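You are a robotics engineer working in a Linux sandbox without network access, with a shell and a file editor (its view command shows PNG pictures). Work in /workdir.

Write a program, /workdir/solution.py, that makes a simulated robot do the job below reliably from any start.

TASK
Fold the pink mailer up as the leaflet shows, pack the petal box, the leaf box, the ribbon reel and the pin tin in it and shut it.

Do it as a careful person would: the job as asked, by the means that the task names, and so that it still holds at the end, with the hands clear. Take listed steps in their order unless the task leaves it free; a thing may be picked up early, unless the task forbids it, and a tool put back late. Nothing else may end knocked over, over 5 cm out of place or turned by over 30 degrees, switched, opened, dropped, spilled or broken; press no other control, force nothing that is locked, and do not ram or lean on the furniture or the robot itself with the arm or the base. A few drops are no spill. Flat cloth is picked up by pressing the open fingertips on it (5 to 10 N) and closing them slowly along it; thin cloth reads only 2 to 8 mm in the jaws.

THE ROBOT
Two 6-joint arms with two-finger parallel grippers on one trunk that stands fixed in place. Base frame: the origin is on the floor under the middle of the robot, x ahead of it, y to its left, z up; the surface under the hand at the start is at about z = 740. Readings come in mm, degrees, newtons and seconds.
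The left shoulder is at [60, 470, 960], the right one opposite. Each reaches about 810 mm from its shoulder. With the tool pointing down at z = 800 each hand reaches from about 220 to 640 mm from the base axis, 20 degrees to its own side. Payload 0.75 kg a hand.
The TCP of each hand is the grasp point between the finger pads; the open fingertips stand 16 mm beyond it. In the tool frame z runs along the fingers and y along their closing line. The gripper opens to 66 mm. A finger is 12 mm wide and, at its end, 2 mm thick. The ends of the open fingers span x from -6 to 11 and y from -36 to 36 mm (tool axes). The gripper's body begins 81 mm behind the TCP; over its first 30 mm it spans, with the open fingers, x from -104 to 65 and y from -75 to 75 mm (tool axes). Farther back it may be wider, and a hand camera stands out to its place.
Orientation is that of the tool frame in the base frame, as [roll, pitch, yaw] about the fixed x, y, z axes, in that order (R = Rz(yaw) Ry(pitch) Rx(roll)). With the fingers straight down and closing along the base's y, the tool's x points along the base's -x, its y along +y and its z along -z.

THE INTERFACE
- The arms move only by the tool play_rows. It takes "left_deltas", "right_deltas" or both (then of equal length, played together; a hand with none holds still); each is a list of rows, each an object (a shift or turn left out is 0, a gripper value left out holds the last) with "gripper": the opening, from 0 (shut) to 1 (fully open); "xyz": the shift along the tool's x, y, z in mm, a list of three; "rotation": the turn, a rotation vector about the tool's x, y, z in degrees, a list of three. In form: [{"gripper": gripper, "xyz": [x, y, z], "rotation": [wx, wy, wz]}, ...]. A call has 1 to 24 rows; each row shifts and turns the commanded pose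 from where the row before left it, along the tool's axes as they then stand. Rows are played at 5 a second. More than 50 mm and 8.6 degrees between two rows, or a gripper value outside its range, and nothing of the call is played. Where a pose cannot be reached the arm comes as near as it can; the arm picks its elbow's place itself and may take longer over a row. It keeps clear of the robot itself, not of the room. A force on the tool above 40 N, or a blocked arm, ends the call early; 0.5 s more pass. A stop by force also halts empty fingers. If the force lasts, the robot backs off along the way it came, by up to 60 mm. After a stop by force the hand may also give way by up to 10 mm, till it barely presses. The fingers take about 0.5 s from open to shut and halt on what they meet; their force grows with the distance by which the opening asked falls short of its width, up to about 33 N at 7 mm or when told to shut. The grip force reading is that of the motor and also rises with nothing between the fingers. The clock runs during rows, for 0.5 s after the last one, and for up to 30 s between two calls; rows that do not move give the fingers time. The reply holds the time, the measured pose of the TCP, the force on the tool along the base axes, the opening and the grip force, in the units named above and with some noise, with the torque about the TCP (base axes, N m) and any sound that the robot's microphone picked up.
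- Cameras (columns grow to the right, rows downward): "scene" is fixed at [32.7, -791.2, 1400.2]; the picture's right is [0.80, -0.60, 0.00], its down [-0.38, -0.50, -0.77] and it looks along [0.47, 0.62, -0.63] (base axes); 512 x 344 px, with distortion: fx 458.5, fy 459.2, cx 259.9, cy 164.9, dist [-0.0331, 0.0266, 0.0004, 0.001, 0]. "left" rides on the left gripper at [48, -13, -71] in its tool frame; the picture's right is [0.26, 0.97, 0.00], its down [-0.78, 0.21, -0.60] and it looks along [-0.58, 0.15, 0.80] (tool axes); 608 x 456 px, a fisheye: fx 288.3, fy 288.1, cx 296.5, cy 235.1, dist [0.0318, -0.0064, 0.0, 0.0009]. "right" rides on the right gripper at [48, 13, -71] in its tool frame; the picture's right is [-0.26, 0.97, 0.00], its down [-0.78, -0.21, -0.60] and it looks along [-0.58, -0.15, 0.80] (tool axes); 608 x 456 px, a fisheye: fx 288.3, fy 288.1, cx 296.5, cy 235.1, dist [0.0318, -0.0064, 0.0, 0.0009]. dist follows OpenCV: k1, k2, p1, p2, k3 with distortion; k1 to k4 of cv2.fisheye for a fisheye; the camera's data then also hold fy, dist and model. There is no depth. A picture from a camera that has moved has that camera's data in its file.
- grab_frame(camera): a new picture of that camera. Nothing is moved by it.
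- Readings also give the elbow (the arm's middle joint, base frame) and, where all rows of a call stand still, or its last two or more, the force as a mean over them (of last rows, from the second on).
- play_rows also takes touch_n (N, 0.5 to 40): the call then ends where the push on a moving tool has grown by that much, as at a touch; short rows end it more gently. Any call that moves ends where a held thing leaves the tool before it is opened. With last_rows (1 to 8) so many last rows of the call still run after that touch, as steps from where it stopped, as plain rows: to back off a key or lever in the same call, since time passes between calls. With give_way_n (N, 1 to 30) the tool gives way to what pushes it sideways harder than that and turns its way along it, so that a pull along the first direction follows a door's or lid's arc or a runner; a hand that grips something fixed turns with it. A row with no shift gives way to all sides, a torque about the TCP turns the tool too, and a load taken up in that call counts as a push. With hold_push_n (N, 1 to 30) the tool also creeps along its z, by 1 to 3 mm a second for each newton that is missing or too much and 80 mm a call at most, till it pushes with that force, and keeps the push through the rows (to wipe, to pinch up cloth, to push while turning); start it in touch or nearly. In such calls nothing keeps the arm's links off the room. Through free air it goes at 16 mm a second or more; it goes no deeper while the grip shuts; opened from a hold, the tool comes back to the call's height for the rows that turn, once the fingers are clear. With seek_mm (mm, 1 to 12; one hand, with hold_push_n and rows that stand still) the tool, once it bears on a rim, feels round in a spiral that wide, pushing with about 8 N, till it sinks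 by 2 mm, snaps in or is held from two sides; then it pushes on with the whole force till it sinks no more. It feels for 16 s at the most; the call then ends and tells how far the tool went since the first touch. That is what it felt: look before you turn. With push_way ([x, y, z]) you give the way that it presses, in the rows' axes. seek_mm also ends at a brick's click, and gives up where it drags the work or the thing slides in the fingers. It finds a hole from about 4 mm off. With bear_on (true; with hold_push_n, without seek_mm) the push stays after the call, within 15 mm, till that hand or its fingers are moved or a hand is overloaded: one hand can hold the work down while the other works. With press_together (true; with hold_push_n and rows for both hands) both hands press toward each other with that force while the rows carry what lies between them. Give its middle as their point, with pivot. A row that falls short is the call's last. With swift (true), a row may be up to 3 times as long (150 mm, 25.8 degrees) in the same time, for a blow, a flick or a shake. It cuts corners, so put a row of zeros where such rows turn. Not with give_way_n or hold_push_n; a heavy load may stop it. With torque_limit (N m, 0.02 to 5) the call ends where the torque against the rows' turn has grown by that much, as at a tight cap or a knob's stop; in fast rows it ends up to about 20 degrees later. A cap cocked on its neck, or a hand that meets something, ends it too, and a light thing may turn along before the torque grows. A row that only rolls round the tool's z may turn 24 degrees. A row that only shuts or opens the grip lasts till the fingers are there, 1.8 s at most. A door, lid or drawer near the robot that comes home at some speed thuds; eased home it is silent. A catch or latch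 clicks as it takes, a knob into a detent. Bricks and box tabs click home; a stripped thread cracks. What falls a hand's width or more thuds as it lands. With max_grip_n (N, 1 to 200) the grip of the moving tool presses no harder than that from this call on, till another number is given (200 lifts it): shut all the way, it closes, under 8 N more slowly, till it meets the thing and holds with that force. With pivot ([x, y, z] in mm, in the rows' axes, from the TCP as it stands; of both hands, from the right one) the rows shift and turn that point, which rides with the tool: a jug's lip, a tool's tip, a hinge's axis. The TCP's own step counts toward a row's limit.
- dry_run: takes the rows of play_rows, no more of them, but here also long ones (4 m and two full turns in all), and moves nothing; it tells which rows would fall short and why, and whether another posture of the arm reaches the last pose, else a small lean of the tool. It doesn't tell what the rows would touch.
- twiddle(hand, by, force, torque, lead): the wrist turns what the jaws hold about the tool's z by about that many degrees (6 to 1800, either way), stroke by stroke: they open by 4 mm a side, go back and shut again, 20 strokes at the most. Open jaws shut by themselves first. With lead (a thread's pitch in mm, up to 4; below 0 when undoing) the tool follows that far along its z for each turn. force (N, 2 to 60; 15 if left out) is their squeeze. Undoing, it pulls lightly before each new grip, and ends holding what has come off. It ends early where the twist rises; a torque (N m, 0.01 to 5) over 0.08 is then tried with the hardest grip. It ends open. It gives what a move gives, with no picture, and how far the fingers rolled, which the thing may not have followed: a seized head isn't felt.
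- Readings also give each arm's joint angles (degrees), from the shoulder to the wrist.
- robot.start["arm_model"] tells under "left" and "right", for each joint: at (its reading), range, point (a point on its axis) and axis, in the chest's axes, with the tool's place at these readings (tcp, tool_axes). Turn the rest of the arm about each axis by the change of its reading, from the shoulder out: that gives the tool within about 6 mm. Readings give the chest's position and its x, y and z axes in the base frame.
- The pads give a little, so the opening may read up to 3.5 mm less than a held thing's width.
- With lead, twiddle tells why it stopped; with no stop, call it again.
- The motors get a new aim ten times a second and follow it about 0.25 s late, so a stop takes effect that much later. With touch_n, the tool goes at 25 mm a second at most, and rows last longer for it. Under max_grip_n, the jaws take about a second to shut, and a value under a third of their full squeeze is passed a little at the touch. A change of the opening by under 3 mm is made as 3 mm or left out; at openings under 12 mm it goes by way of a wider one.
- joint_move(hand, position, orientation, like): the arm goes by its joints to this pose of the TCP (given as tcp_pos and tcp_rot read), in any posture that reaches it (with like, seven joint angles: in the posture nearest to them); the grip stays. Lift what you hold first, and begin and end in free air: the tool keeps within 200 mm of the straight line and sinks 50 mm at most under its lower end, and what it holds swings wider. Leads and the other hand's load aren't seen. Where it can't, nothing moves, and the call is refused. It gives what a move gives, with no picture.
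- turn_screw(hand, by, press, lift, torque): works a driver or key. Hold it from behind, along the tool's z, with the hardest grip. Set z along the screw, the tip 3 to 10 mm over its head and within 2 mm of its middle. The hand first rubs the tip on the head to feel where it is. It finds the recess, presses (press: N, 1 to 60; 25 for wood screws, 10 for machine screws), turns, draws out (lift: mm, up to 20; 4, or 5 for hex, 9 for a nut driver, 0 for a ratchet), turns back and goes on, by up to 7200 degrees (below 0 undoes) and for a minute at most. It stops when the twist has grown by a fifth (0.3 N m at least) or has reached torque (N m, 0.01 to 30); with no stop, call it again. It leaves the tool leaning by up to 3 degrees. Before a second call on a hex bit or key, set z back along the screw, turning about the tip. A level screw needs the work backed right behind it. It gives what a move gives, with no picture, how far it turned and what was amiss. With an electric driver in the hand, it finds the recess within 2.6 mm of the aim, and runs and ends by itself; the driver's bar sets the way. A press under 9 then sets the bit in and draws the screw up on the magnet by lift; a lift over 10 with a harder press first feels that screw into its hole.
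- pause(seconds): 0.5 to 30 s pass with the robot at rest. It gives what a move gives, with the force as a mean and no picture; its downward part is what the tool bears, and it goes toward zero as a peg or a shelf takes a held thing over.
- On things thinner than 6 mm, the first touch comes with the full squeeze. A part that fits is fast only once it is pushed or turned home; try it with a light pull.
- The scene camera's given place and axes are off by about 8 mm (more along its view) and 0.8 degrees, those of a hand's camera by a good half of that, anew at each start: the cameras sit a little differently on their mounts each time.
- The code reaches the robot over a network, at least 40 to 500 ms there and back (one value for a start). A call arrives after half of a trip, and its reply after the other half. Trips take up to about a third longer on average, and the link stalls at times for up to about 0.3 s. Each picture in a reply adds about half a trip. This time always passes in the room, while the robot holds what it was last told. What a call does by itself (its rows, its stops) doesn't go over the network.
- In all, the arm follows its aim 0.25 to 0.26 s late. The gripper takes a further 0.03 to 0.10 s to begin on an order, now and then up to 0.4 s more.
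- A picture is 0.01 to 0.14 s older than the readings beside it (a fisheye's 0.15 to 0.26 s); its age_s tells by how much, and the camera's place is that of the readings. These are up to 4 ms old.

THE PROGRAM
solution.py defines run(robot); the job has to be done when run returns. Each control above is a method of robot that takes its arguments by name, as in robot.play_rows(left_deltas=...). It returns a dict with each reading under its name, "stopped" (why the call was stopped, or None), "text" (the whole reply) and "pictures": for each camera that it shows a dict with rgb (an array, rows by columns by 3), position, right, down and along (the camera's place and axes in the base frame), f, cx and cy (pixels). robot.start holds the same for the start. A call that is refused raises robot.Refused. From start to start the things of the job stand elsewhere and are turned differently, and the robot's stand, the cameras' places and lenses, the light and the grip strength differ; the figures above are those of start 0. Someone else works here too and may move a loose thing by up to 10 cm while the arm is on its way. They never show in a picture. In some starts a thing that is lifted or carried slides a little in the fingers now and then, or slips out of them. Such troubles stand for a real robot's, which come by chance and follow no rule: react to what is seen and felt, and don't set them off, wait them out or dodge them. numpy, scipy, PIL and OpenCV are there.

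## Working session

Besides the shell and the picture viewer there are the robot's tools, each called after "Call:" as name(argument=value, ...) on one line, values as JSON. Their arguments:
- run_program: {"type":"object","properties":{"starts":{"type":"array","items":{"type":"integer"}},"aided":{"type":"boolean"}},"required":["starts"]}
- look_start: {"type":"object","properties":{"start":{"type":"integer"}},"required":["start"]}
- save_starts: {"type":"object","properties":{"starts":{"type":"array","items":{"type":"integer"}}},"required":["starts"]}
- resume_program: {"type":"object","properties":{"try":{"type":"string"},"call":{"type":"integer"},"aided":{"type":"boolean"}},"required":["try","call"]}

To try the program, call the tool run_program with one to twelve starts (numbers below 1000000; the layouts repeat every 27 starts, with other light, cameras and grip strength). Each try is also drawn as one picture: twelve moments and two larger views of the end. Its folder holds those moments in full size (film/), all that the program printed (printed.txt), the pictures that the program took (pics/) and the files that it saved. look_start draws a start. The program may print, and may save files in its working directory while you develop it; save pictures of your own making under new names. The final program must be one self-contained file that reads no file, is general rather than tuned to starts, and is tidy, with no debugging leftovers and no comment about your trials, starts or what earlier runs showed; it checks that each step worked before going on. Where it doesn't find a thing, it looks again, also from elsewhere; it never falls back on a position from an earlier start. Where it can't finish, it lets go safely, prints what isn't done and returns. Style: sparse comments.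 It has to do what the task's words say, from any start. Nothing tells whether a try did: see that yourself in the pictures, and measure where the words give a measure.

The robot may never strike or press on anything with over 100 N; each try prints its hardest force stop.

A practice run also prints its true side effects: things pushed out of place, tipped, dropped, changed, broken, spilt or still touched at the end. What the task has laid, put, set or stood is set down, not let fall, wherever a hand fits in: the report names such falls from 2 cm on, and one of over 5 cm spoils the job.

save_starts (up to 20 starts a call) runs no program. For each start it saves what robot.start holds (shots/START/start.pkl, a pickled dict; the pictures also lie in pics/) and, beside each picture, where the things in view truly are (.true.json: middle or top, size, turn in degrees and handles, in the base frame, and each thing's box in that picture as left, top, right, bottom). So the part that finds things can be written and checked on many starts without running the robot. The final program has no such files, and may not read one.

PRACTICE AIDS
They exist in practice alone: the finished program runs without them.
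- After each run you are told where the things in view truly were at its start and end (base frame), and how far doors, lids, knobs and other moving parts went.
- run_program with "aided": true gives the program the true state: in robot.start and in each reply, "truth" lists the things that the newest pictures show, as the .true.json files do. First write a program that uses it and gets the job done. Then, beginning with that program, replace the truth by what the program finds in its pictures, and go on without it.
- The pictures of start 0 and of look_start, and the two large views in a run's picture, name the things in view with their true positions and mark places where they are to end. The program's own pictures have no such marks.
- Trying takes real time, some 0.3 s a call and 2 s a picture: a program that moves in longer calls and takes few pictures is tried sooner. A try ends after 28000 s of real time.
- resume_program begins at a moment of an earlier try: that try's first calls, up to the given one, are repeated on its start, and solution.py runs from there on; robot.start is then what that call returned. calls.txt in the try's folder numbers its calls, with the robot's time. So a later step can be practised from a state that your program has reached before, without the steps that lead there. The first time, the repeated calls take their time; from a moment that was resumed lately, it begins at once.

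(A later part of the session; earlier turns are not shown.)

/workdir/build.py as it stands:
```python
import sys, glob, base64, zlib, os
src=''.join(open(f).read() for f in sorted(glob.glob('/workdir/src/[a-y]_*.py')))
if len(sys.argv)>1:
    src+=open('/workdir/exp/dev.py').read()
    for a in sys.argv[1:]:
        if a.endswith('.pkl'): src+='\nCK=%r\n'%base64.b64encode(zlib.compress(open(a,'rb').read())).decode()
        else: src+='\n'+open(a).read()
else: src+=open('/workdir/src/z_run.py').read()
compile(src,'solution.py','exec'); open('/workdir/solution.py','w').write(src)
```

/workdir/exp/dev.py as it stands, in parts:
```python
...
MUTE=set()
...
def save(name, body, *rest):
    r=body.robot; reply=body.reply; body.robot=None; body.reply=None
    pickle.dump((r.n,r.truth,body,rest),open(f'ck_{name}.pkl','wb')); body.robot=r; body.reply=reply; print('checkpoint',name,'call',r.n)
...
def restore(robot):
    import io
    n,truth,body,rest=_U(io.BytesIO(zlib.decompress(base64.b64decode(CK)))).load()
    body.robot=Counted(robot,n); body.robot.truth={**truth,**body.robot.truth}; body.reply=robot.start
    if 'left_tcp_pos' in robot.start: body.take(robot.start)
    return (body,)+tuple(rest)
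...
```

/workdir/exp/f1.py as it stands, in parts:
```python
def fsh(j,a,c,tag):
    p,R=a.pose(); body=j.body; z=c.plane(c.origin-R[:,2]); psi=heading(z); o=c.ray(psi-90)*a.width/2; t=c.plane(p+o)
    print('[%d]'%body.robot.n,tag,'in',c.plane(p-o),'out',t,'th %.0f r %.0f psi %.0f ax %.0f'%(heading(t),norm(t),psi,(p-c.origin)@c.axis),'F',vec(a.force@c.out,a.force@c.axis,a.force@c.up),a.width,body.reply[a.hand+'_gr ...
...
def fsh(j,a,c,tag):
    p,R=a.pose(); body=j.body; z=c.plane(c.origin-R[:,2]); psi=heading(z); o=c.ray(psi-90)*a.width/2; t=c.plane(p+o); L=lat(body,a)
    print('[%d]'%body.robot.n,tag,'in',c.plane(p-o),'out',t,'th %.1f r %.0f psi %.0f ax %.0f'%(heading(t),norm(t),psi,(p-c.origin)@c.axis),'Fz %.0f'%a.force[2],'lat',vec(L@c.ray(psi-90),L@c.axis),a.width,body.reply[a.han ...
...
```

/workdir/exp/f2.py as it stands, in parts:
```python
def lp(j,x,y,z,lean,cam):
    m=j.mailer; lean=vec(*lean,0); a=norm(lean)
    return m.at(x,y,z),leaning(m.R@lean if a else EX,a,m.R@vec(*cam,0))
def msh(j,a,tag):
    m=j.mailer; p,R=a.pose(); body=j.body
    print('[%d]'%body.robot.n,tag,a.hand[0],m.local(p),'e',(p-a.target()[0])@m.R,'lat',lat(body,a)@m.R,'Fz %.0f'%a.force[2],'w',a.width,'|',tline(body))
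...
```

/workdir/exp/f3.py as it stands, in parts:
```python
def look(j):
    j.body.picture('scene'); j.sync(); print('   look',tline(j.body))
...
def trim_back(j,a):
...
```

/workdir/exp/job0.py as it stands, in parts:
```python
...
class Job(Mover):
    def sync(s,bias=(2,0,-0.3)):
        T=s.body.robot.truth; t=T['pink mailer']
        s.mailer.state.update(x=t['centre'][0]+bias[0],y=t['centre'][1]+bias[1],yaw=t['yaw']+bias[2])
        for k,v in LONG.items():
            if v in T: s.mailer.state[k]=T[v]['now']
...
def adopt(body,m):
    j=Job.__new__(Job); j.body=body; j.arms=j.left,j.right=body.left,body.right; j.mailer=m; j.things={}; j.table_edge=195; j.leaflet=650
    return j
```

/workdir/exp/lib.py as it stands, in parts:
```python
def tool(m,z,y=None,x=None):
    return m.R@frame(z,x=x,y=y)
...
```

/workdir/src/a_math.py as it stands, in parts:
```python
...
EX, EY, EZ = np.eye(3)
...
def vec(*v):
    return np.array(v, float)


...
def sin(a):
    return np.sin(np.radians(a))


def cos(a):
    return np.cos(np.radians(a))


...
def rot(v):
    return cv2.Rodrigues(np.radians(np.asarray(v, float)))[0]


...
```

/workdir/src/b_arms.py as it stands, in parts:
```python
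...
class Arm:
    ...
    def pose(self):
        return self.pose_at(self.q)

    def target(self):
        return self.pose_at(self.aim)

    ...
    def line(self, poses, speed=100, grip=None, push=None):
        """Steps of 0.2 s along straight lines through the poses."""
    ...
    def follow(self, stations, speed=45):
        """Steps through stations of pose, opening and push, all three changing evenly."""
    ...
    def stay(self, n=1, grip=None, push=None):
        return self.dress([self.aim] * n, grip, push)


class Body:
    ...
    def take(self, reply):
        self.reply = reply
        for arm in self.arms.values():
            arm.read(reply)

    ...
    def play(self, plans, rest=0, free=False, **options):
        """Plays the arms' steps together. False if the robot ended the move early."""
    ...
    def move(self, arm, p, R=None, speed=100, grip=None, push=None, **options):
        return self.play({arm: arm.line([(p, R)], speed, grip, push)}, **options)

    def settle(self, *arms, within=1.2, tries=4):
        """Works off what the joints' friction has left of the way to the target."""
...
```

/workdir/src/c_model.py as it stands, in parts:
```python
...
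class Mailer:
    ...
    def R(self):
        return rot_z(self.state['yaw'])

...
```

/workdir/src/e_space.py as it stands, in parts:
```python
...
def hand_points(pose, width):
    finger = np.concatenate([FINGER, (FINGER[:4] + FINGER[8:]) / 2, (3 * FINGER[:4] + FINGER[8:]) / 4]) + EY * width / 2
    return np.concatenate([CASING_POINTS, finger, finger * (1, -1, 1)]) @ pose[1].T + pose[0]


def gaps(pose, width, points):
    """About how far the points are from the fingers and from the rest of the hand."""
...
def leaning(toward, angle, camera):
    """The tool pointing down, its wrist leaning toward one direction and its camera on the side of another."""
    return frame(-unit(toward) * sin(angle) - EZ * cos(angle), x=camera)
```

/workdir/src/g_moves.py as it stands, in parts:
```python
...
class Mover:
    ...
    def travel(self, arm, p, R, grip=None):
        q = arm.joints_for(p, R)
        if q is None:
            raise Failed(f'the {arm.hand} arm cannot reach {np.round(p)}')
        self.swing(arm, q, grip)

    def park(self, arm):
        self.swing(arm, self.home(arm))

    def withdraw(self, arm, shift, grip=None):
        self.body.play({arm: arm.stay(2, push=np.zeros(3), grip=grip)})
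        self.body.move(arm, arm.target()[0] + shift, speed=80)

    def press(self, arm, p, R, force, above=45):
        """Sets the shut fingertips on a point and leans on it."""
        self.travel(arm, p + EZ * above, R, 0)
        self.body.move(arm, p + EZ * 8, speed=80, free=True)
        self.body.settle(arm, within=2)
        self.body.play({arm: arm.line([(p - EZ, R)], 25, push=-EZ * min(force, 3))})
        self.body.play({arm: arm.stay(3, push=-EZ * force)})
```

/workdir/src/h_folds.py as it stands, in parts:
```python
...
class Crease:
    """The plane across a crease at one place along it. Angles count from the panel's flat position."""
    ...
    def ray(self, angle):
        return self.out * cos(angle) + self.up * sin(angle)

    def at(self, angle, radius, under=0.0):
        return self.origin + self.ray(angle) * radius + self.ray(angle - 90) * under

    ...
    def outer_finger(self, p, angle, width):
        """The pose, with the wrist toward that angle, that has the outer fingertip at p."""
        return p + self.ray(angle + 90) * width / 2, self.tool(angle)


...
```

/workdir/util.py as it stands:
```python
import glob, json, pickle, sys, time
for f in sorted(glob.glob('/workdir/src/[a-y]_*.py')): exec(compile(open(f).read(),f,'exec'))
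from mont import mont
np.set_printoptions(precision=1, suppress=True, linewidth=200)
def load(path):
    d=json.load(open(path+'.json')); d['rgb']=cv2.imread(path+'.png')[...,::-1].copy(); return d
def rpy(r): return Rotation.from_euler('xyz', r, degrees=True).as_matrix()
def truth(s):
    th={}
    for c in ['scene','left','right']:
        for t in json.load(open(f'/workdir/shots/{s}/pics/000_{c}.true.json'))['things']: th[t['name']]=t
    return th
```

```bash
cd /workdir && cat > exp/f4.py <<'EOF'
def get_under(j,a,h):
    body,m=j.body,j.mailer; s=-a.side
    c=Crease(m,a.hand+' outer',0); c.camera=-m.R[:,1]
    def I(u,z,psi,w): return c.origin+c.out*u+c.up*z+c.ray(psi-90)*w/2,c.tool(psi)
    p0,R0=h.target()
    j.travel(a,*I(135,40,48,0),grip=0); body.move(a,*I(130,3,48,0),free=True); body.settle(a,within=2)
    body.play({h:h.stay(2,push=[0,0,0])}); body.move(h,p0+EZ*25,rot(c.axis*4)@R0,speed=40)
    body.move(a,*I(92,3,48,0),speed=50); body.move(a,*I(90,22,48,0),speed=50)
    body.move(h,p0,R0,speed=30,push=-3*EZ); body.play({h:h.stay(3,push=-12*EZ)}); msh(j,h,'set')
def roller(j,a):
    body,m=j.body,j.mailer
    c=Crease(m,a.hand+' outer',0); c.camera=-m.R[:,1]
    def I(u,z,psi,w): return c.origin+c.out*u+c.up*z+c.ray(psi-90)*w/2,c.tool(psi)
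    def O(u,z,psi,w): return c.outer_finger(c.origin+c.out*u+c.up*z,psi,w)
    def go(path,tag,push=(0,0),speed=45):
        body.play({a:a.follow([(p,w,c.out*push[0]+c.up*push[1]) for p,w in path],speed)},rest=2); tag and fsh(j,a,c,tag)
    return c,go,I,O
EOF
cat > exp/e23.py <<'EOF'
def run(robot):
    body,m=restore(robot); L,R=body.left,body.right; j=adopt(body,m); j.sync(); MUTE.update(('Lfe','Lbe','L','T'))
    trim_back(j,R); j.sync(); get_under(j,R,L); j.sync()
    c,go,I,O=roller(j,R)
    go([(I(92*cos(t),92*sin(t),48,0),0) for t in (25,40,55,70)],0,(-1,1))
    go([(I(12,89,48,0),0),(I(-8,86,48,20),20)],'up',(-2,0)); save('p7a',body,m)
    go([(O(3,42,48,48),48)],'fork',(-2,-1))
    go([(O(3,42,p,w),w) for p,w in ((60,48),(75,48))],'75',(-1,-2))
    go([(O(3,40,90,48),48)],'90',(0,-2))
    go([(O(2,22,90,34),34)],'down',(0,-2))
    go([(O(2,20,90,26),26)],'26',(0,-1))
    go([(O(1.4,20,90,18),18)],'18',(0,0))
    go([(O(1.4,20,90,11),11)],'11',(0,0)); save('p7b',body,m)
    body.play({R:R.stay(5,grip=0)}); fsh(j,R,c,'shut')
    body.play({R:R.stay(5,grip=0)},max_grip_n=10); fsh(j,R,c,'light')
    for f in (18,): body.play({R:R.stay(5,push=-f*EZ)}); fsh(j,R,c,f)
    body.play({R:R.stay(3,push=[0,0,0])}); body.play({R:R.stay(3,grip=22)},max_grip_n=200); fsh(j,R,c,'open')
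EOF
python3 build.py exp/lib.py exp/job0.py exp/f1.py exp/f2.py exp/f3.py exp/f4.py exp/e23.py runs/034_start17/ck_p7.pkl
```

```text
(no output)
```

Call:
resume_program(try="034_start17", call=226, aided=true)

```text
start 17: the program ran to its end; ended at 579 s after 34 calls; force stops 0; side effects: kit box front is still touched; kit box right inner is still touched; picture: runs/038_start17/film.png
truly, at the start (base frame, mm): pink mailer middle [313.0, 48.0, 741.0], turned -88.0 degrees; petal box middle [377.0, 341.0, 749.0], turned -130.0 degrees; pink mailer inside top [317.0, 48.0, 743.0], turned -88.0 degrees; leaf box middle [284.0, -254.0, 748.0], turned -111.0 degrees; ribbon reel middle [543.0, 245.0, 749.0], turned -92.0 degrees; pin tin middle [466.0, -199.0, 748.0], turned -123.0 degrees; pink mailer left inner wall middle [307.0, 222.0, 741.0], turned to 0.0 degrees (shut 90.0, open 0.0); pink mailer left wall top middle [308.0, 193.0, 741.0], turned to 0.0 degrees (shut 90.0, open 0.0); pink mailer left outer wall middle [309.0, 163.0, 741.0], turned to -0.0 degrees (shut 90.0, open 0.0); pink mailer left back ear middle [389.0, 160.0, 741.0], turned to 0.0 degrees (shut 90.0, open 0.0); pink mailer right wall top middle [318.0, -96.0, 741.0], turned to 0.0 degrees (shut 90.0, open 0.0); pink mailer right inner wall middle [319.0, -126.0, 741.0], turned to 0.0 degrees (shut 90.0, open 0.0); pink mailer right front ear middle [237.0, -63.0, 741.0], turned to -0.0 degrees (shut 90.0, open 0.0); pink mailer right outer wall middle [317.0, -67.0, 741.0], turned to -0.0 degrees (shut 90.0, open 0.0); pink mailer left front ear middle [230.0, 154.0, 741.0], turned to -0.0 degrees (shut 90.0, open 0.0); pink mailer left lid wing middle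 [471.0, 150.0, 741.0], turned to 0.0 degrees (shut 90.0, open 0.0)
truly, at the end (base frame, mm): pink mailer middle [379.0, 5.0, 743.0], turned -91.0 degrees; petal box middle [377.0, 341.0, 749.0], turned -130.0 degrees; pink mailer inside top [383.0, 5.0, 744.0], turned -91.0 degrees; leaf box middle [330.0, -400.0, 748.0], turned -111.0 degrees; ribbon reel middle [543.0, 245.0, 749.0], turned -92.0 degrees; pin tin middle [480.0, -401.0, 748.0], turned -123.0 degrees; pink mailer right wall top middle [378.0, -82.0, 798.0], turned to 68.1 degrees (shut 90.0, open 0.0); pink mailer right inner wall middle [378.0, -69.0, 775.0], turned to 92.9 degrees (shut 90.0, open 0.0); pink mailer right outer wall middle [378.0, -84.0, 770.0], turned to 88.2 degrees (shut 90.0, open 0.0); pink mailer right front ear middle [347.0, -80.0, 769.0], turned to 89.4 degrees (shut 90.0, open 0.0); pink mailer left front ear middle [321.0, 114.0, 767.0], turned to -13.2 degrees (shut 90.0, open 0.0); pink mailer front wall middle [325.0, 6.0, 769.0], turned to 89.7 degrees (shut 90.0, open 0.0); pink mailer left outer wall middle [381.0, 120.0, 742.0], turned to 1.0 degrees (shut 90.0, open 0.0); pink mailer back wall middle [436.0, 4.0, 769.0], turned to 85.9 degrees (shut 90.0, open 0.0); pink mailer left wall top middle [381.0, 150.0, 742.0], turned to 0.6 degrees (shut 90.0, open 0.0); pink mailer right lid wing middle [482.0, -92.0, 826.0], turned to 1.3 degrees (shut 90.0, open 0.0)
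truly, parts that move: pink mailer left inner wall turns from 90 (shut) to 0 (open) degrees: 0 at the start, 0 to 0.3 on the way, 0.3 at the end; pink mailer left wall top turns from 90 (shut) to 0 (open) degrees: 0 at the start, 0 to 0.6 on the way, 0.6 at the end; pink mailer left outer wall turns from 90 (shut) to 0 (open) degrees: -0 at the start, -0 to 1.9 on the way, 1 at the end; pink mailer left back ear turns from 90 (shut) to 0 (open) degrees: 0 at the start, -25.5 to 0 on the way, -25.5 at the end; pink mailer right wall top turns from 90 (shut) to 0 (open) degrees: 0 at the start, 0 to 98.3 on the way, 68.1 at the end; pink mailer right inner wall turns from 90 (shut) to 0 (open) degrees: 0 at the start, 0 to 110.5 on the way, 92.9 at the end; pink mailer right front ear turns from 90 (shut) to 0 (open) degrees: -0 at the start, -0 to 104.2 on the way, 89.4 at the end; pink mailer right outer wall turns from 90 (shut) to 0 (open) degrees: -0 at the start, -0 to 90.9 on the way, 88.2 at the end
e r [84.2 20.9 85.2] e [ 0.2 -0.6 -3.1] lat [-0.3  0.4  0. ] Fz -3 w 24.8 | M381,6,742 -92 t0 F=88.8 B=86.9 Rfe=103.4 Rbe=90.2
[245] set l [-50.7 -59.5  21.1] e [-4.1  0.9 -0.9] lat [ 3.5 -3.5  1.8] Fz 18 w 2.0 | M379,7,742 -89 t0 F=89.7 Rfe=103.3 Rbe=90.2 Ro=17.9 Rt=9.2 Ri=8.2
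[247] up in [-10.3  87.6] out [ 4.2 74.3] th 86.8 r 74 psi 47 ax 1 Fz 4 lat [1.6 4. ] 19.7 0.0 M379,6,742 -89 t0 F=89.6 Rfe=103.3 Rbe=97.1 Ro=90.9 Rt=12.2 Ri=9.7
checkpoint p7a call 247
[248] fork in [-33.4  76.5] out [ 2.1 43.9] th 87.2 r 44 psi 47 ax -0 Fz 5 lat [1.5 3.3] 48.2 1.8 M379,6,741 -89 t0 F=89.6 Rfe=104.2 Rbe=98.2 Ro=90.9 Rt=45.9 Ri=13.0
[249] 75 in [-43.9  53.6] out [ 2.1 41. ] th 87.0 r 41 psi 75 ax 1 Fz 3 lat [5.1 4.2] 47.7 0.2 M379,6,742 -90 t0 F=89.6 B=85.0 Rfe=104.2 Rbe=98.0 Ro=90.9 Rt=81.4 Ri=11.5
[250] 90 in [-45.3  40. ] out [ 2.4 39.9] th 86.6 r 40 psi 90 ax -0 Fz 4 lat [6.5 4.7] 47.7 0.0 M379,6,742 -90 t0 F=89.6 B=85.1 Rfe=103.4 Rbe=96.8 Ro=90.8 Rt=92.8 Ri=17.2
[251] down in [-30.8  20.1] out [ 3.5 19.9] th 80.0 r 20 psi 90 ax -2 Fz 3 lat [-1.  -0.1] 34.3 0.5 M379,7,742 -89 t0 F=89.7 B=85.5 Rfe=93.9 Rbe=91.8 Ro=89.4 Rt=95.4 Ri=49.5
[252] 26 in [-22.   19.3] out [ 2.6 19.3] th 82.4 r 20 psi 90 ax -2 Fz -3 lat [-7.  -5.1] 24.6 1.3 M379,6,742 -89 t0 F=89.7 B=85.9 Rfe=91.9 Rbe=89.8 Ro=90.3 Rt=98.3 Ri=57.5
[253] 18 in [-16.5  19.4] out [ 3.  19.4] th 81.2 r 20 psi 90 ax -2 Fz -2 lat [-7.  -4.6] 19.5 6.4 M379,6,741 -89 t0 F=89.7 B=85.9 Rfe=89.4 Rbe=89.3 Ro=88.7 Rt=87.9 Ri=76.1
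   [254] {'stopped in row 3 (right hand)': 'the held thing left the tool; the commanded pose is now the measured one'}
[255] 11 in [-7.8 21.8] out [ 3.3 21.8] th 81.4 r 22 psi 90 ax -2 Fz -6 lat [-0.5 -1.1] 11.1 1.7 M380,6,743 -90 t1 F=90.1 B=85.9 Rfe=89.5 Rbe=89.5 Ro=89.7 Rt=70.6 Ri=106.9
checkpoint p7b call 255
[256] shut in [-6.7 24.4] out [ 1.7 24.3] th 86.0 r 24 psi 90 ax -4 Fz 0 lat [-1.1 -2.7] 8.4 21.8 M381,7,744 -89 t2 F=90.8 B=85.9 Rfe=89.5 Rbe=89.5 Ro=90.0 Rt=69.6 Ri=110.4
[257] light in [-6.7 24.7] out [ 1.7 24.7] th 86.0 r 25 psi 90 ax -4 Fz 1 lat [-0.9 -2.2] 8.4 21.0 M382,7,744 -89 t2 F=90.8 B=85.9 Rfe=89.5 Rbe=89.5 Ro=90.0 Rt=69.6 Ri=110.5
[258] 18 in [-5.9 21.8] out [ 2.5 21.7] th 83.4 r 22 psi 89 ax -2 Fz 2 lat [-2.8 -2.8] 8.4 21.6 M380,6,742 -91 t0 F=90.3 B=85.9 Rfe=89.5 Rbe=89.5 Ro=90.0 Rt=69.6 Ri=110.5
[260] open in [-14.3  29.3] out [ 8.2 29. ] th 74.2 r 30 psi 89 ax -3 Fz -4 lat [-1.4 -0.8] 22.5 0.9 M379,5,743 -91 t0 F=89.7 B=85.9 Rfe=89.4 Rbe=89.3 Ro=88.2 Rt=68.1 Ri=93.1
```

```bash
cd /workdir && cat fit2.py | head -40; python3 -c "
import numpy as np
a=np.load('avg.npy'); print(a.shape,a.dtype,a.min(),a.max())"
```

```text
from util import *
from scipy.optimize import least_squares
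np.set_printoptions(precision=2)
D=pickle.load(open('camfits.pkl','rb'))
for run in ('004_start15','004_start17'):
  for h in ('right','left'):
    S=[d for d in D if d[4]==h and d[6]==run]; rec=[]
    for p,R,M,o,_,r,_,pic in S:
        pm,Rm=np.array(r[h+'_tcp_pos']),rpy(r[h+'_tcp_rot']); q=joints(r,h); c=Cam(pic)
        rec.append((p,R,q,pm,Rm,Rm.T@(c.p-pm),Rm.T@c.R,o))
    cp=np.mean([r[5] for r in rec],0); cR=rec[0][6]
    def res(x,mode):
        out=[]
        for p,R,q,pm,Rm,_,_,o in rec:
            _,_,ax,pt=fk(h,q,True); J=jac(h,q); w=pt[3]; z=Rm[:,2]
            tau=np.array([0,np.cross((pt[2]+w)/2-pt[1],[0,0,-1])@ax[1]/400,np.cross(w-pt[2],[0,0,-1])@ax[2]/300,np.cross(z,[0,0,-1])@ax[3],np.cross(z,[0,0,-1])@ax[4],0])
            dq=x[:6]+(tau*x[15:21] if mode>0 else 0)
            p0,R0=fk(h,q); p1,R1=fk(h,q+dq); pt_=pm+p1-p0; Rt=R1@R0.T@Rm
            pc=pt_+Rt@(cp+x[6:9]); Rc=Rt@rv(x[9:12])@cR
            Mz=Rz(np.radians(x[14])); pc=o+Mz@(pc-o)+[x[12],x[13],x[21]]; Rc=Mz@Rc
            out.append(np.r_[pc-p,vr(Rc@R.T)*2])
        return np.r_[np.ravel(out),x/np.r_[[5]*6,[5]*3,[3]*3,1,1,.5,[2]*6,1]*0.7]
    for mode in (0,1):
        r=least_squares(res,np.zeros(22),args=(mode,)); e=r.fun[:-22].reshape(-1,6)
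        print(run,h,mode,'dq',r.x[:6],'cam',r.x[6:12],'sag',r.x[15:21],'rms',e.std(0)/[1,1,1,2,2,2])
    for (p,R,q,pm,Rm,_,_,o),ee in zip(rec,e):
        Rt=R@cR.T; print('    tcp err',p-Rt@cp-pm,'tool-frame rot',vr(Rm.T@Rt),'res',ee/[1,1,1,2,2,2]) if run[-1]=='7' else 0
(1560, 1720) float64 0.0 0.9999787238569393
```

```bash
cd /workdir && grep -n "avg" *.py; python3 -c "
import numpy as np, cv2
a=np.load('avg.npy')
cv2.imwrite('v/a.png',cv2.resize((a*255).astype(np.uint8),None,fx=0.6,fy=0.6,interpolation=cv2.INTER_AREA))"; sed -n 1,60p fit1.py | tail -25
```

```text
fit0.py:55:    cv2.imwrite('v/a.png',im[:,780:]); np.save('avg.npy',m)
    rowsA=[];rhs=[]; nC=len(data)*6; H=np.zeros((nC+par.size,)*2); g=np.zeros(nC+par.size); allr=[]
    Pn=P+N*(par[idx,0]*(1-U)+par[idx,1]*U)[:,None]
    for i,(c,M,o,*_) in enumerate(data):
        W=Pn@M.T+o; E,n,ok=measure(c,pinkness(c.rgb),W,N@M.T,4 if it==0 else 2.5); W,E,n=W[ok],E[ok],n[ok]
        f=lambda W:((c.project(W)-E)*n).sum(1)
        r=f(W); J=np.zeros((len(r),nC+par.size)); allr+=list(r)
        for a in range(3):
            e=np.eye(3)[a]; J[:,6*i+a]=(f(W-e*0.1)-r)/0.1; J[:,6*i+3+a]=(f((W-c.p)@rv(e*0.05)+c.p)-r)/0.05
        d=(f(W+(N@M.T)[ok]*0.1)-r)/0.1; k=np.arange(len(r)); J[k,nC+2*idx[ok]]=d*(1-U[ok]); J[k,nC+2*idx[ok]+1]=d*U[ok]
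        w=1/(1+(r/0.6)**2); H+=J.T@(J*w[:,None]); g+=J.T@(w*r)
    H[nC:,nC:]+=np.eye(par.size)*0.3; g[nC:]+=0.3*par.ravel(); H+=np.eye(len(H))*1e-4
    x=-np.linalg.solve(H,g); par+=x[nC:].reshape(-1,2)
    for i,(c,*_) in enumerate(data): c.p=c.p+x[6*i:6*i+3]; c.R=rv(x[6*i+3:6*i+6])@c.R
    print(np.median(np.abs(allr)))
for (k,j),p in zip(keys,par):
    a,b=np.array(segs[k][j],float),np.array(segs[k][j+1],float); t=unit(b-a); n=np.array([t[1],-t[0]]); print(k,j,a+n*p[0],b+n*p[1])
S=0;C=0
for c,M,o,*_ in data:
    im=rect(c,o,np.degrees(np.arctan2(M[1,0],M[0,0])),-215,215,-120,270,4).astype(np.float32); L=im.sum(-1)+1; w=((im[...,2]-im[...,1])/L>0.07)*(L>190)*1.0; w=cv2.erode(w,np.ones((9,9)))
    S=S+w*L/(cv2.GaussianBlur(L*w,(0,0),30)/(cv2.GaussianBlur(w,(0,0),30)+1e-6)+1); C=C+w
m=S/(C+1e-6)
from scipy.signal import find_peaks
def pk(v,x0,sg): v=gaussian_filter1d(v,2); i,_=find_peaks(-v,prominence=0.008); return x0+sg*i/4
print('x creases',pk(m[(270-12)*4:(270+12)*4].mean(0),-215,1)); print('y creases',pk(m[:,(215-60)*4:(215-15)*4].mean(1),270,-1)); print('ear',pk(m[(270-90)*4:(270-65)*4].mean(0),-215,1)); print('wing',pk(m[(270-185)*4:(270-150)*4].mean(0),-215,1))
pickle.dump([(c.p,c.R,M,o,h,r,run,{k:v for k,v in pic.items() if k!='rgb'}) for c,M,o,h,r,run,pic in data],open('camfits.pkl','wb'))
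```

View /workdir/v/a.png

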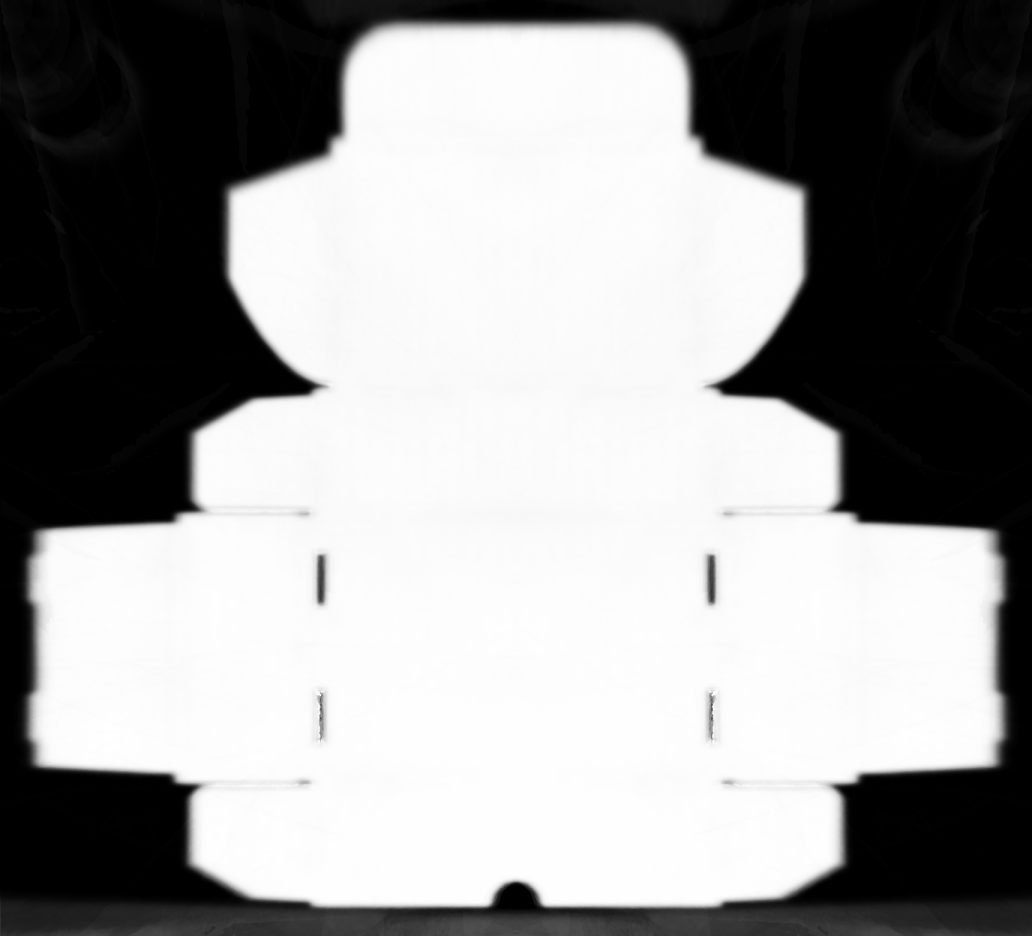

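```bash
cd /workdir && cat > exp/e24.py <<'EOF'
def run(robot):
    body,m=restore(robot); L,R=body.left,body.right; j=adopt(body,m); j.sync(); MUTE.update(('Lfe','Lbe','L','T','F','B','Rfe','Rbe'))
    c,go,I,O=roller(j,R)
    print('apart',[min(gaps(O(1.4,20,p,12),12,hand_points(L.pose(),2))) for p in (90,100,110,115)])
    body.play({R:R.stay(5,grip=0,push=-5*EZ)}); fsh(j,R,c,'shut')
    p0=R.target()[0]
    for t in (95,100,105,110,115):
        body.move(R,p0-EZ*(t-90)*0.06,c.tool(t),speed=30,rest=2); fsh(j,R,c,t)
    body.move(R,p0,c.tool(90),speed=30,rest=2); fsh(j,R,c,'back')
    body.play({R:R.stay(3,push=[0,0,0])}); body.play({R:R.stay(3,grip=22)},max_grip_n=200); fsh(j,R,c,'open')
    body.move(R,R.target()[0]+EZ*70); fsh(j,R,c,'up'); j.sync(); save('p8',body,m)
EOF
python3 build.py exp/lib.py exp/job0.py exp/f1.py exp/f2.py exp/f3.py exp/f4.py exp/e24.py runs/038_start17/ck_p7b.pkl
```

```text
(no output)
```

Call:
resume_program(try="038_start17", call=255, aided=true)

```text
start 17: the program ran to its end; ended at 590 s after 10 calls; force stops 0; side effects: kit box front is still touched; picture: runs/039_start17/film.png
truly, at the start (base frame, mm): pink mailer middle [313.0, 48.0, 741.0], turned -88.0 degrees; petal box middle [377.0, 341.0, 749.0], turned -130.0 degrees; pink mailer inside top [317.0, 48.0, 743.0], turned -88.0 degrees; leaf box middle [284.0, -254.0, 748.0], turned -111.0 degrees; ribbon reel middle [543.0, 245.0, 749.0], turned -92.0 degrees; pin tin middle [466.0, -199.0, 748.0], turned -123.0 degrees; pink mailer left inner wall middle [307.0, 222.0, 741.0], turned to 0.0 degrees (shut 90.0, open 0.0); pink mailer left wall top middle [308.0, 193.0, 741.0], turned to 0.0 degrees (shut 90.0, open 0.0); pink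 mailer left outer wall middle [309.0, 163.0, 741.0], turned to -0.0 degrees (shut 90.0, open 0.0); pink mailer left back ear middle [389.0, 160.0, 741.0], turned to 0.0 degrees (shut 90.0, open 0.0); pink mailer right wall top middle [318.0, -96.0, 741.0], turned to 0.0 degrees (shut 90.0, open 0.0); pink mailer right inner wall middle [319.0, -126.0, 741.0], turned to 0.0 degrees (shut 90.0, open 0.0); pink mailer right front ear middle [237.0, -63.0, 741.0], turned to -0.0 degrees (shut 90.0, open 0.0); pink mailer right outer wall middle [317.0, -67.0, 741.0], turned to -0.0 degrees (shut 90.0, open 0.0); pink mailer left front ear middle [230.0, 154.0, 741.0], turned to -0.0 degrees (shut 90.0, open 0.0); pink mailer left lid wing middle [471.0, 150.0, 741.0], turned to 0.0 degrees (shut 90.0, open 0.0)
truly, at the end (base frame, mm): pink mailer middle [380.0, 6.0, 744.0], turned -90.0 degrees; petal box middle [377.0, 341.0, 749.0], turned -130.0 degrees; pink mailer inside top [384.0, 6.0, 745.0], turned -90.0 degrees; leaf box middle [330.0, -400.0, 748.0], turned -111.0 degrees; ribbon reel middle [543.0, 245.0, 749.0], turned -92.0 degrees; pin tin middle [480.0, -401.0, 748.0], turned -123.0 degrees; pink mailer left front ear middle [321.0, 115.0, 767.0], turned to -13.2 degrees (shut 90.0, open 0.0); pink mailer right wall top middle [379.0, -78.0, 799.0], turned to 79.7 degrees (shut 90.0, open 0.0); pink mailer front wall middle [326.0, 7.0, 770.0], turned to 90.1 degrees (shut 90.0, open 0.0); pink mailer left outer wall middle [381.0, 121.0, 742.0], turned to 1.0 degrees (shut 90.0, open 0.0); pink mailer right inner wall middle [379.0, -75.0, 774.0], turned to 99.4 degrees (shut 90.0, open 0.0); pink mailer right outer wall middle [379.0, -82.0, 772.0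], turned to 89.5 degrees (shut 90.0, open 0.0); pink mailer right front ear middle [349.0, -78.0, 771.0], turned to 89.5 degrees (shut 90.0, open 0.0); pink mailer right lid wing middle [480.0, -89.0, 830.0], turned to 1.3 degrees (shut 90.0, open 0.0); pink mailer left wall top middle [381.0, 151.0, 742.0], turned to 0.6 degrees (shut 90.0, open 0.0); pink mailer left inner wall middle [381.0, 180.0, 742.0], turned to 0.3 degrees (shut 90.0, open 0.0)
truly, parts that move: pink mailer left inner wall turns from 90 (shut) to 0 (open) degrees: 0 at the start, 0 to 0.3 on the way, 0.3 at the end; pink mailer left wall top turns from 90 (shut) to 0 (open) degrees: 0 at the start, 0 to 0.6 on the way, 0.6 at the end; pink mailer left outer wall turns from 90 (shut) to 0 (open) degrees: -0 at the start, -0 to 3.1 on the way, 1 at the end; pink mailer left back ear turns from 90 (shut) to 0 (open) degrees: 0 at the start, -25.5 to 0 on the way, -25.5 at the end; pink mailer right wall top turns from 90 (shut) to 0 (open) degrees: 0 at the start, 0 to 98.3 on the way, 79.7 at the end; pink mailer right inner wall turns from 90 (shut) to 0 (open) degrees: 0 at the start, 0 to 110.5 on the way, 99.4 at the end; pink mailer right front ear turns from 90 (shut) to 0 (open) degrees: -0 at the start, -0 to 104.2 on the way, 89.5 at the end; pink mailer right outer wall turns from 90 (shut) to 0 (open) degrees: -0 at the start, -0 to 90.9 on the way, 89.5 at the end
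apart [np.float64(46.34763322346626), np.float64(24.954225568713397), np.float64(7.292359916517498), np.float64(13.758389419378204)]
[256] shut in [-7.8 24. ] out [ 0.6 24. ] th 88.5 r 24 psi 90 ax -4 Fz -0 lat [-3.2 -3.8] 8.4 21.5 M381,7,743 -90 t2 Ro=90.0 Rt=69.5 Ri=110.5
[257] 95 in [-7.8 24.2] out [ 0.7 24.8] th 88.4 r 25 psi 94 ax -4 Fz 3 lat [7.5 5. ] 8.5 22.4 M381,7,744 -90 t1 Ro=90.5 Rt=73.5 Ri=106.7
   [258] {'heard': 'click, click'}
[258] 100 in [-8.5 24. ] out [ 1.1 25.5] th 87.6 r 26 psi 99 ax -5 Fz 4 lat [6.8 4.6] 9.7 25.4 M382,7,744 -89 t1 Ro=90.5 Rt=79.4 Ri=101.0
[259] 105 in [-9.8 27.7] out [ 0.8 30.2] th 88.5 r 30 psi 103 ax -8 Fz 5 lat [7.7 5.7] 10.9 29.8 M383,8,746 -89 t3 Lo=2.5 Ro=90.5 Rt=79.5 Ri=100.9
[260] 110 in [-10.6  27.3] out [ 2.2 31.4] th 86.1 r 32 psi 108 ax -10 Fz 7 lat [8.7 5.5] 13.4 33.7 M384,8,746 -88 t3 Lo=3.0 Ro=90.5 Rt=79.7 Ri=100.7
[261] 115 in [-11.6  26. ] out [ 4.  32.5] th 83.0 r 33 psi 113 ax -12 Fz 9 lat [12.2  6.1] 16.9 32.6 M385,10,746 -88 t3 Lo=3.1 Ro=90.5 Rt=79.7 Ri=100.7
[262] back in [-7.8 23.5] out [ 0.7 23.4] th 88.3 r 23 psi 90 ax -4 Fz -3 lat [-5.5 -5.1] 8.5 21.8 M380,7,744 -90 t1 Ro=89.6 Rt=79.7 Ri=100.7
[264] open in [-15.3  27. ] out [ 6.3 26.8] th 76.8 r 28 psi 89 ax -5 Fz -3 lat [-0.   0.5] 21.6 0.1 M380,6,744 -90 t1 Ro=89.5 Rt=79.7 Ri=99.4
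[265] up in [-17.  100.3] out [ 4.6 99.8] th 87.3 r 100 psi 89 ax -4 Fz -4 lat [-0.3  0.3] 21.6 0.1 M380,6,744 -90 t1 Ro=89.5 Rt=79.7 Ri=99.4
checkpoint p8 call 265
```

```bash
cd /workdir && cat >> exp/f4.py <<'EOF'
def fold_ear(j,a,end,top=160,hold=10):
    body,m=j.body,j.mailer; s=-a.side; e=1 if end=='back' else -1; name=a.hand+' '+end+' ear'
    def P(t,r=40,z=13,back=0):
        lean=vec(s*np.interp(t,(-30,90,170),(38,22,0)),-e*np.interp(t,(80,170),(0,22)))
        x,y=85+r*cos(t),54.5-r*sin(t)
        p,R=lp(j,s*x,e*y,z,lean,(-s,0)); return p-R[:,2]*back,R
    t0=m.state[name]-28
    j.travel(a,*P(t0,back=60),grip=0); body.move(a,*P(t0,back=12),free=True); body.settle(a,within=2); body.move(a,*P(t0),speed=40)
    arc=lambda u,v:[P(t) for t in np.linspace(u,v,2+int(abs(v-u)/15))[1:]]
    last=t0
    for t in (20,90,140,top):
        body.play({a:a.line(arc(last,t),50,push=m.R@vec(-s*sin(t),-e*cos(t),0)*np.clip(t/50,1,3.5))},rest=2); last=t
    msh(j,a,'%s %d'%(end,t))
    if hold: body.take(body.robot.pause(seconds=hold))
    body.play({a:a.line(arc(last,120),50,push=[0,0,0])}); body.move(a,a.target()[0]+EZ*60); msh(j,a,'off')
def hold_side(j,a):
    body,m=j.body,j.mailer
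    c=Crease(m,a.hand+' outer',0); c.camera=-m.R[:,1]; p=c.origin-c.out*3+EZ*22
    j.travel(a,p+EZ*55,c.tool(90),36); body.move(a,p+EZ*40,free=True); body.settle(a,within=2); body.move(a,p,speed=40)
    body.play({a:a.stay(4,grip=0)}); body.play({a:a.stay(3,push=-12*EZ)}); msh(j,a,'holds')
def let_go(j,a,w=30,by=60):
    body=j.body
    body.play({a:a.stay(2,push=[0,0,0])}); body.play({a:a.stay(3,grip=w)},max_grip_n=200); body.move(a,a.target()[0]-a.target()[1][:,2]*by)
def roll(j,a):
    body,m=j.body,j.mailer
    c,go,I,O=roller(j,a)
    go([(I(92*cos(t),92*sin(t),48,0),0) for t in (25,40,55,70)],0,(-1,1))
    go([(I(12,89,48,0),0),(I(-8,86,48,20),20)],'up',(-2,0))
    go([(O(3,42,48,48),48),(O(3,42,60,48),48),(O(3,42,75,48),48),(O(3,40,90,48),48)],'90',(-1,-2))
    go([(O(2,22,90,34),34),(O(2,20,90,26),26)],'26',(0,-2))
    go([(O(1.4,20,90,18),18),(O(1.4,20,90,11),11)],'11',(0,0))
    body.play({a:a.stay(5,grip=0,push=-5*EZ)}); fsh(j,a,c,'shut')
    p0=a.target()[0]
    body.move(a,p0-EZ,c.tool(106),speed=30,rest=2); fsh(j,a,c,106)
    body.move(a,p0,c.tool(90),speed=30,rest=2); fsh(j,a,c,'back')
EOF
cat > exp/e25.py <<'EOF'
def run(robot):
    body,m=restore(robot); L,R=body.left,body.right; j=adopt(body,m); j.sync(); MUTE.update(('L','T','Rfe','Rbe','Rw'))
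    j.press(R,m.at(84,0,56),leaning(m.R[:,0],10,-m.R[:,1]),17); msh(j,R,'top pressed'); j.withdraw(R,EZ*40)
    hold_side(j,R); let_go(j,L); j.sync(); MUTE.update(('Ro','Rt','Ri'))
    fold_ear(j,L,'back'); j.sync(); fold_ear(j,L,'front'); j.sync(); j.park(L); look(j); save('p9',body,m)
    if m.state['back']<84: trim_back(j,L); j.sync()
    get_under(j,L,R); j.sync(); MUTE.update(('Lfe','Lbe')); roll(j,L)
    let_go(j,L); j.park(L); let_go(j,R); j.park(R); MUTE.clear(); look(j); save('p10',body,m)
EOF
python3 build.py exp/lib.py exp/job0.py exp/f1.py exp/f2.py exp/f3.py exp/f4.py exp/e25.py runs/039_start17/ck_p8.pkl
```

```text
(no output)
```

Call:
resume_program(try="039_start17", call=265, aided=true)

```text
start 17: the program ran to its end; ended at 738 s after 69 calls; force stops 0; side effects: none; picture: runs/040_start17/film.png
truly, at the start (base frame, mm): pink mailer middle [313.0, 48.0, 741.0], turned -88.0 degrees; petal box middle [377.0, 341.0, 749.0], turned -130.0 degrees; pink mailer inside top [317.0, 48.0, 743.0], turned -88.0 degrees; leaf box middle [284.0, -254.0, 748.0], turned -111.0 degrees; ribbon reel middle [543.0, 245.0, 749.0], turned -92.0 degrees; pin tin middle [466.0, -199.0, 748.0], turned -123.0 degrees; pink mailer left inner wall middle [307.0, 222.0, 741.0], turned to 0.0 degrees (shut 90.0, open 0.0); pink mailer left wall top middle [308.0, 193.0, 741.0], turned to 0.0 degrees (shut 90.0, open 0.0); pink mailer left outer wall middle [309.0, 163.0, 741.0], turned to -0.0 degrees (shut 90.0, open 0.0); pink mailer left back ear middle [389.0, 160.0, 741.0], turned to 0.0 degrees (shut 90.0, open 0.0); pink mailer right wall top middle [318.0, -96.0, 741.0], turned to 0.0 degrees (shut 90.0, open 0.0); pink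 mailer right inner wall middle [319.0, -126.0, 741.0], turned to 0.0 degrees (shut 90.0, open 0.0); pink mailer right front ear middle [237.0, -63.0, 741.0], turned to -0.0 degrees (shut 90.0, open 0.0); pink mailer right outer wall middle [317.0, -67.0, 741.0], turned to -0.0 degrees (shut 90.0, open 0.0); pink mailer left front ear middle [230.0, 154.0, 741.0], turned to -0.0 degrees (shut 90.0, open 0.0); pink mailer left lid wing middle [471.0, 150.0, 741.0], turned to 0.0 degrees (shut 90.0, open 0.0)
truly, at the end (base frame, mm): pink mailer middle [382.0, 7.0, 741.0], turned -90.0 degrees; petal box middle [377.0, 341.0, 749.0], turned -130.0 degrees; pink mailer inside top [386.0, 7.0, 743.0], turned -90.0 degrees; leaf box middle [330.0, -400.0, 748.0], turned -111.0 degrees; ribbon reel middle [543.0, 245.0, 749.0], turned -92.0 degrees; pin tin middle [480.0, -401.0, 748.0], turned -123.0 degrees; pink mailer left inner wall middle [383.0, 117.0, 814.0], turned to 1.4 degrees (shut 90.0, open 0.0); pink mailer left wall top middle [383.0, 127.0, 787.0], turned to 56.7 degrees (shut 90.0, open 0.0); pink mailer left outer wall middle [383.0, 112.0, 762.0], turned to 51.8 degrees (shut 90.0, open 0.0); pink mailer right wall top middle [382.0, -78.0, 795.0], turned to 86.6 degrees (shut 90.0, open 0.0); pink mailer left front ear middle [352.0, 92.0, 767.0], turned to 89.4 degrees (shut 90.0, open 0.0); pink mailer left lid wing middle [482.0, 103.0, 827.0], turned to 1.2 degrees (shut 90.0, open 0.0); pink mailer right lid wing middle [480.0, -90.0, 827.0], turned to 1.2 degrees (shut 90.0, open 0.0); pink mailer right front ear middle [351.0, -78.0, 767.0], turned to 89.5 degrees (shut 90.0, open 0.0); pink mailer right outer wall middle [382.0, -81.0,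 768.0], turned to 89.5 degrees (shut 90.0, open 0.0); pink mailer left back ear middle [414.0, 92.0, 767.0], turned to 90.3 degrees (shut 90.0, open 0.0)
truly, parts that move: pink mailer left inner wall turns from 90 (shut) to 0 (open) degrees: 0 at the start, 0 to 12 on the way, 1.4 at the end; pink mailer left wall top turns from 90 (shut) to 0 (open) degrees: 0 at the start, 0 to 98.9 on the way, 56.7 at the end; pink mailer left outer wall turns from 90 (shut) to 0 (open) degrees: -0 at the start, -0 to 91.1 on the way, 51.8 at the end; pink mailer left back ear turns from 90 (shut) to 0 (open) degrees: 0 at the start, -26 to 172 on the way, 90.3 at the end; pink mailer right wall top turns from 90 (shut) to 0 (open) degrees: 0 at the start, 0 to 87.9 on the way, 86.6 at the end; pink mailer right inner wall turns from 90 (shut) to 0 (open) degrees: 0 at the start, 0 to 110.5 on the way, 92.6 at the end; pink mailer right front ear turns from 90 (shut) to 0 (open) degrees: -0 at the start, -0 to 90 on the way, 89.5 at the end; pink mailer right outer wall turns from 90 (shut) to 0 (open) degrees: -0 at the start, -0 to 90.5 on the way, 89.5 at the end
[271] top pressed r [83.5  0.5 57.3] e [-0.5  0.5  2.3] lat [-4.3 -1.   0.6] Fz 18 w 0.0 | M380,6,742 -91 t0 F=89.7 B=87.9 Lfe=-13.2 Ro=89.4 Rt=85.4 Ri=93.8
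[279] holds r [84.6  2.6 28. ] e [-0.7  2.6  4.6] lat [0.4 2.7 0.1] Fz 17 w 8.4 | M380,7,742 -90 t0 F=89.6 B=88.0 Lfe=-13.2 Ro=89.9 Rt=86.3 Ri=94.2
[291] back 160 l [-41.9  51.3  32.8] e [ 5.6 10.5 19.8] lat [-7.  -6.3 -2.8] Fz 3 w 0.0 | M383,8,742 -92 t0 B=88.0 Lbe=172.0
[294] off l [-64.6  28.2  88.1] e [ 0.4  8.3 15.1] lat [-0.3  0.2 -0. ] Fz -3 w 0.0 | M383,7,742 -92 t0 F=90.4 B=87.9 Lbe=103.3
[303] front 160 l [-35.5 -40.5  36. ] e [11.9  0.3 23. ] lat [-8.1 -6.2  1.8] Fz 7 w 0.0 | M382,7,743 -92 t1 F=90.4 B=87.9 Lfe=167.0 Lbe=103.3
[306] off l [-64.1 -11.4  85.8] e [ 0.9  8.5 12.8] lat [ 0.1  0.8 -0.1] Fz -4 w 0.0 | M382,6,742 -91 t0 F=90.1 B=88.0 Lfe=99.5 Lbe=103.2
   look M381,6,742 -91 t0 F=90.1 B=88.0 Lfe=99.4 Lbe=103.2
checkpoint p9 call 308
[317] set r [83.6  3.4 27.4] e [-1.7  2.9  4. ] lat [ 4.9 -1.7 -0.1] Fz 11 w 8.4 | M380,9,744 -90 t2 F=90.1 B=88.0 Lo=19.9 Lt=8.6 Li=7.6
[319] up in [-14.4 104. ] out [-0.3 90.3] th 90.2 r 90 psi 46 ax 6 Fz 3 lat [ 1.5 -3.7] 19.7 0.0 M380,9,744 -90 t1 Lo=90.8 Lt=8.9 Li=7.5
[320] 90 in [-50.7  57.8] out [-2.4 55.9] th 92.5 r 56 psi 88 ax 7 Fz 3 lat [ 5.3 -3.7] 48.3 0.0 M380,9,741 -90 t0 B=88.0 Lo=90.8 Lt=76.5 Li=12.0
[321] 26 in [-33.7  56.6] out [-7.1 55.4] th 97.3 r 56 psi 87 ax 9 Fz 19 lat [ 3.7 -4.5] 26.6 2.2 M381,8,741 -91 t0 B=88.0 Lo=91.1 Lt=95.8
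[322] 11 in [-24.3  55.4] out [-12.7  54.7] th 103.1 r 56 psi 87 ax 10 Fz 12 lat [-2.1 -0.1] 11.6 0.0 M381,8,741 -91 t0 Lo=91.1 Lt=96.7
[323] shut in [-16.4  53.5] out [-16.4  53.5] th 107.1 r 56 psi 87 ax 11 Fz 13 lat [-0.9 -1.4] 0.0 25.8 M381,8,741 -91 t0 Lo=90.9 Lt=96.1 Li=3.9
[324] 106 in [-10.5  55.4] out [-10.5  55.4] th 100.7 r 56 psi 102 ax 17 Fz 25 lat [ 10.8 -10.8] 0.0 25.7 M384,6,741 -91 t0 Lo=84.0 Lt=96.8 Li=5.1
[325] back in [-10.3  54.9] out [-10.3  54.9] th 100.6 r 56 psi 87 ax 16 Fz 16 lat [ 0.7 -0.4] 0.0 26.0 M384,6,741 -91 t0 Lo=84.4 Lt=96.2 Li=7.0
   look M382,7,741 -90 t0 Lfe=89.4 Lbe=90.3 Lo=51.8 Lt=56.7 Rfe=89.5 Ro=89.5 Rt=86.6
checkpoint p10 call 334
```

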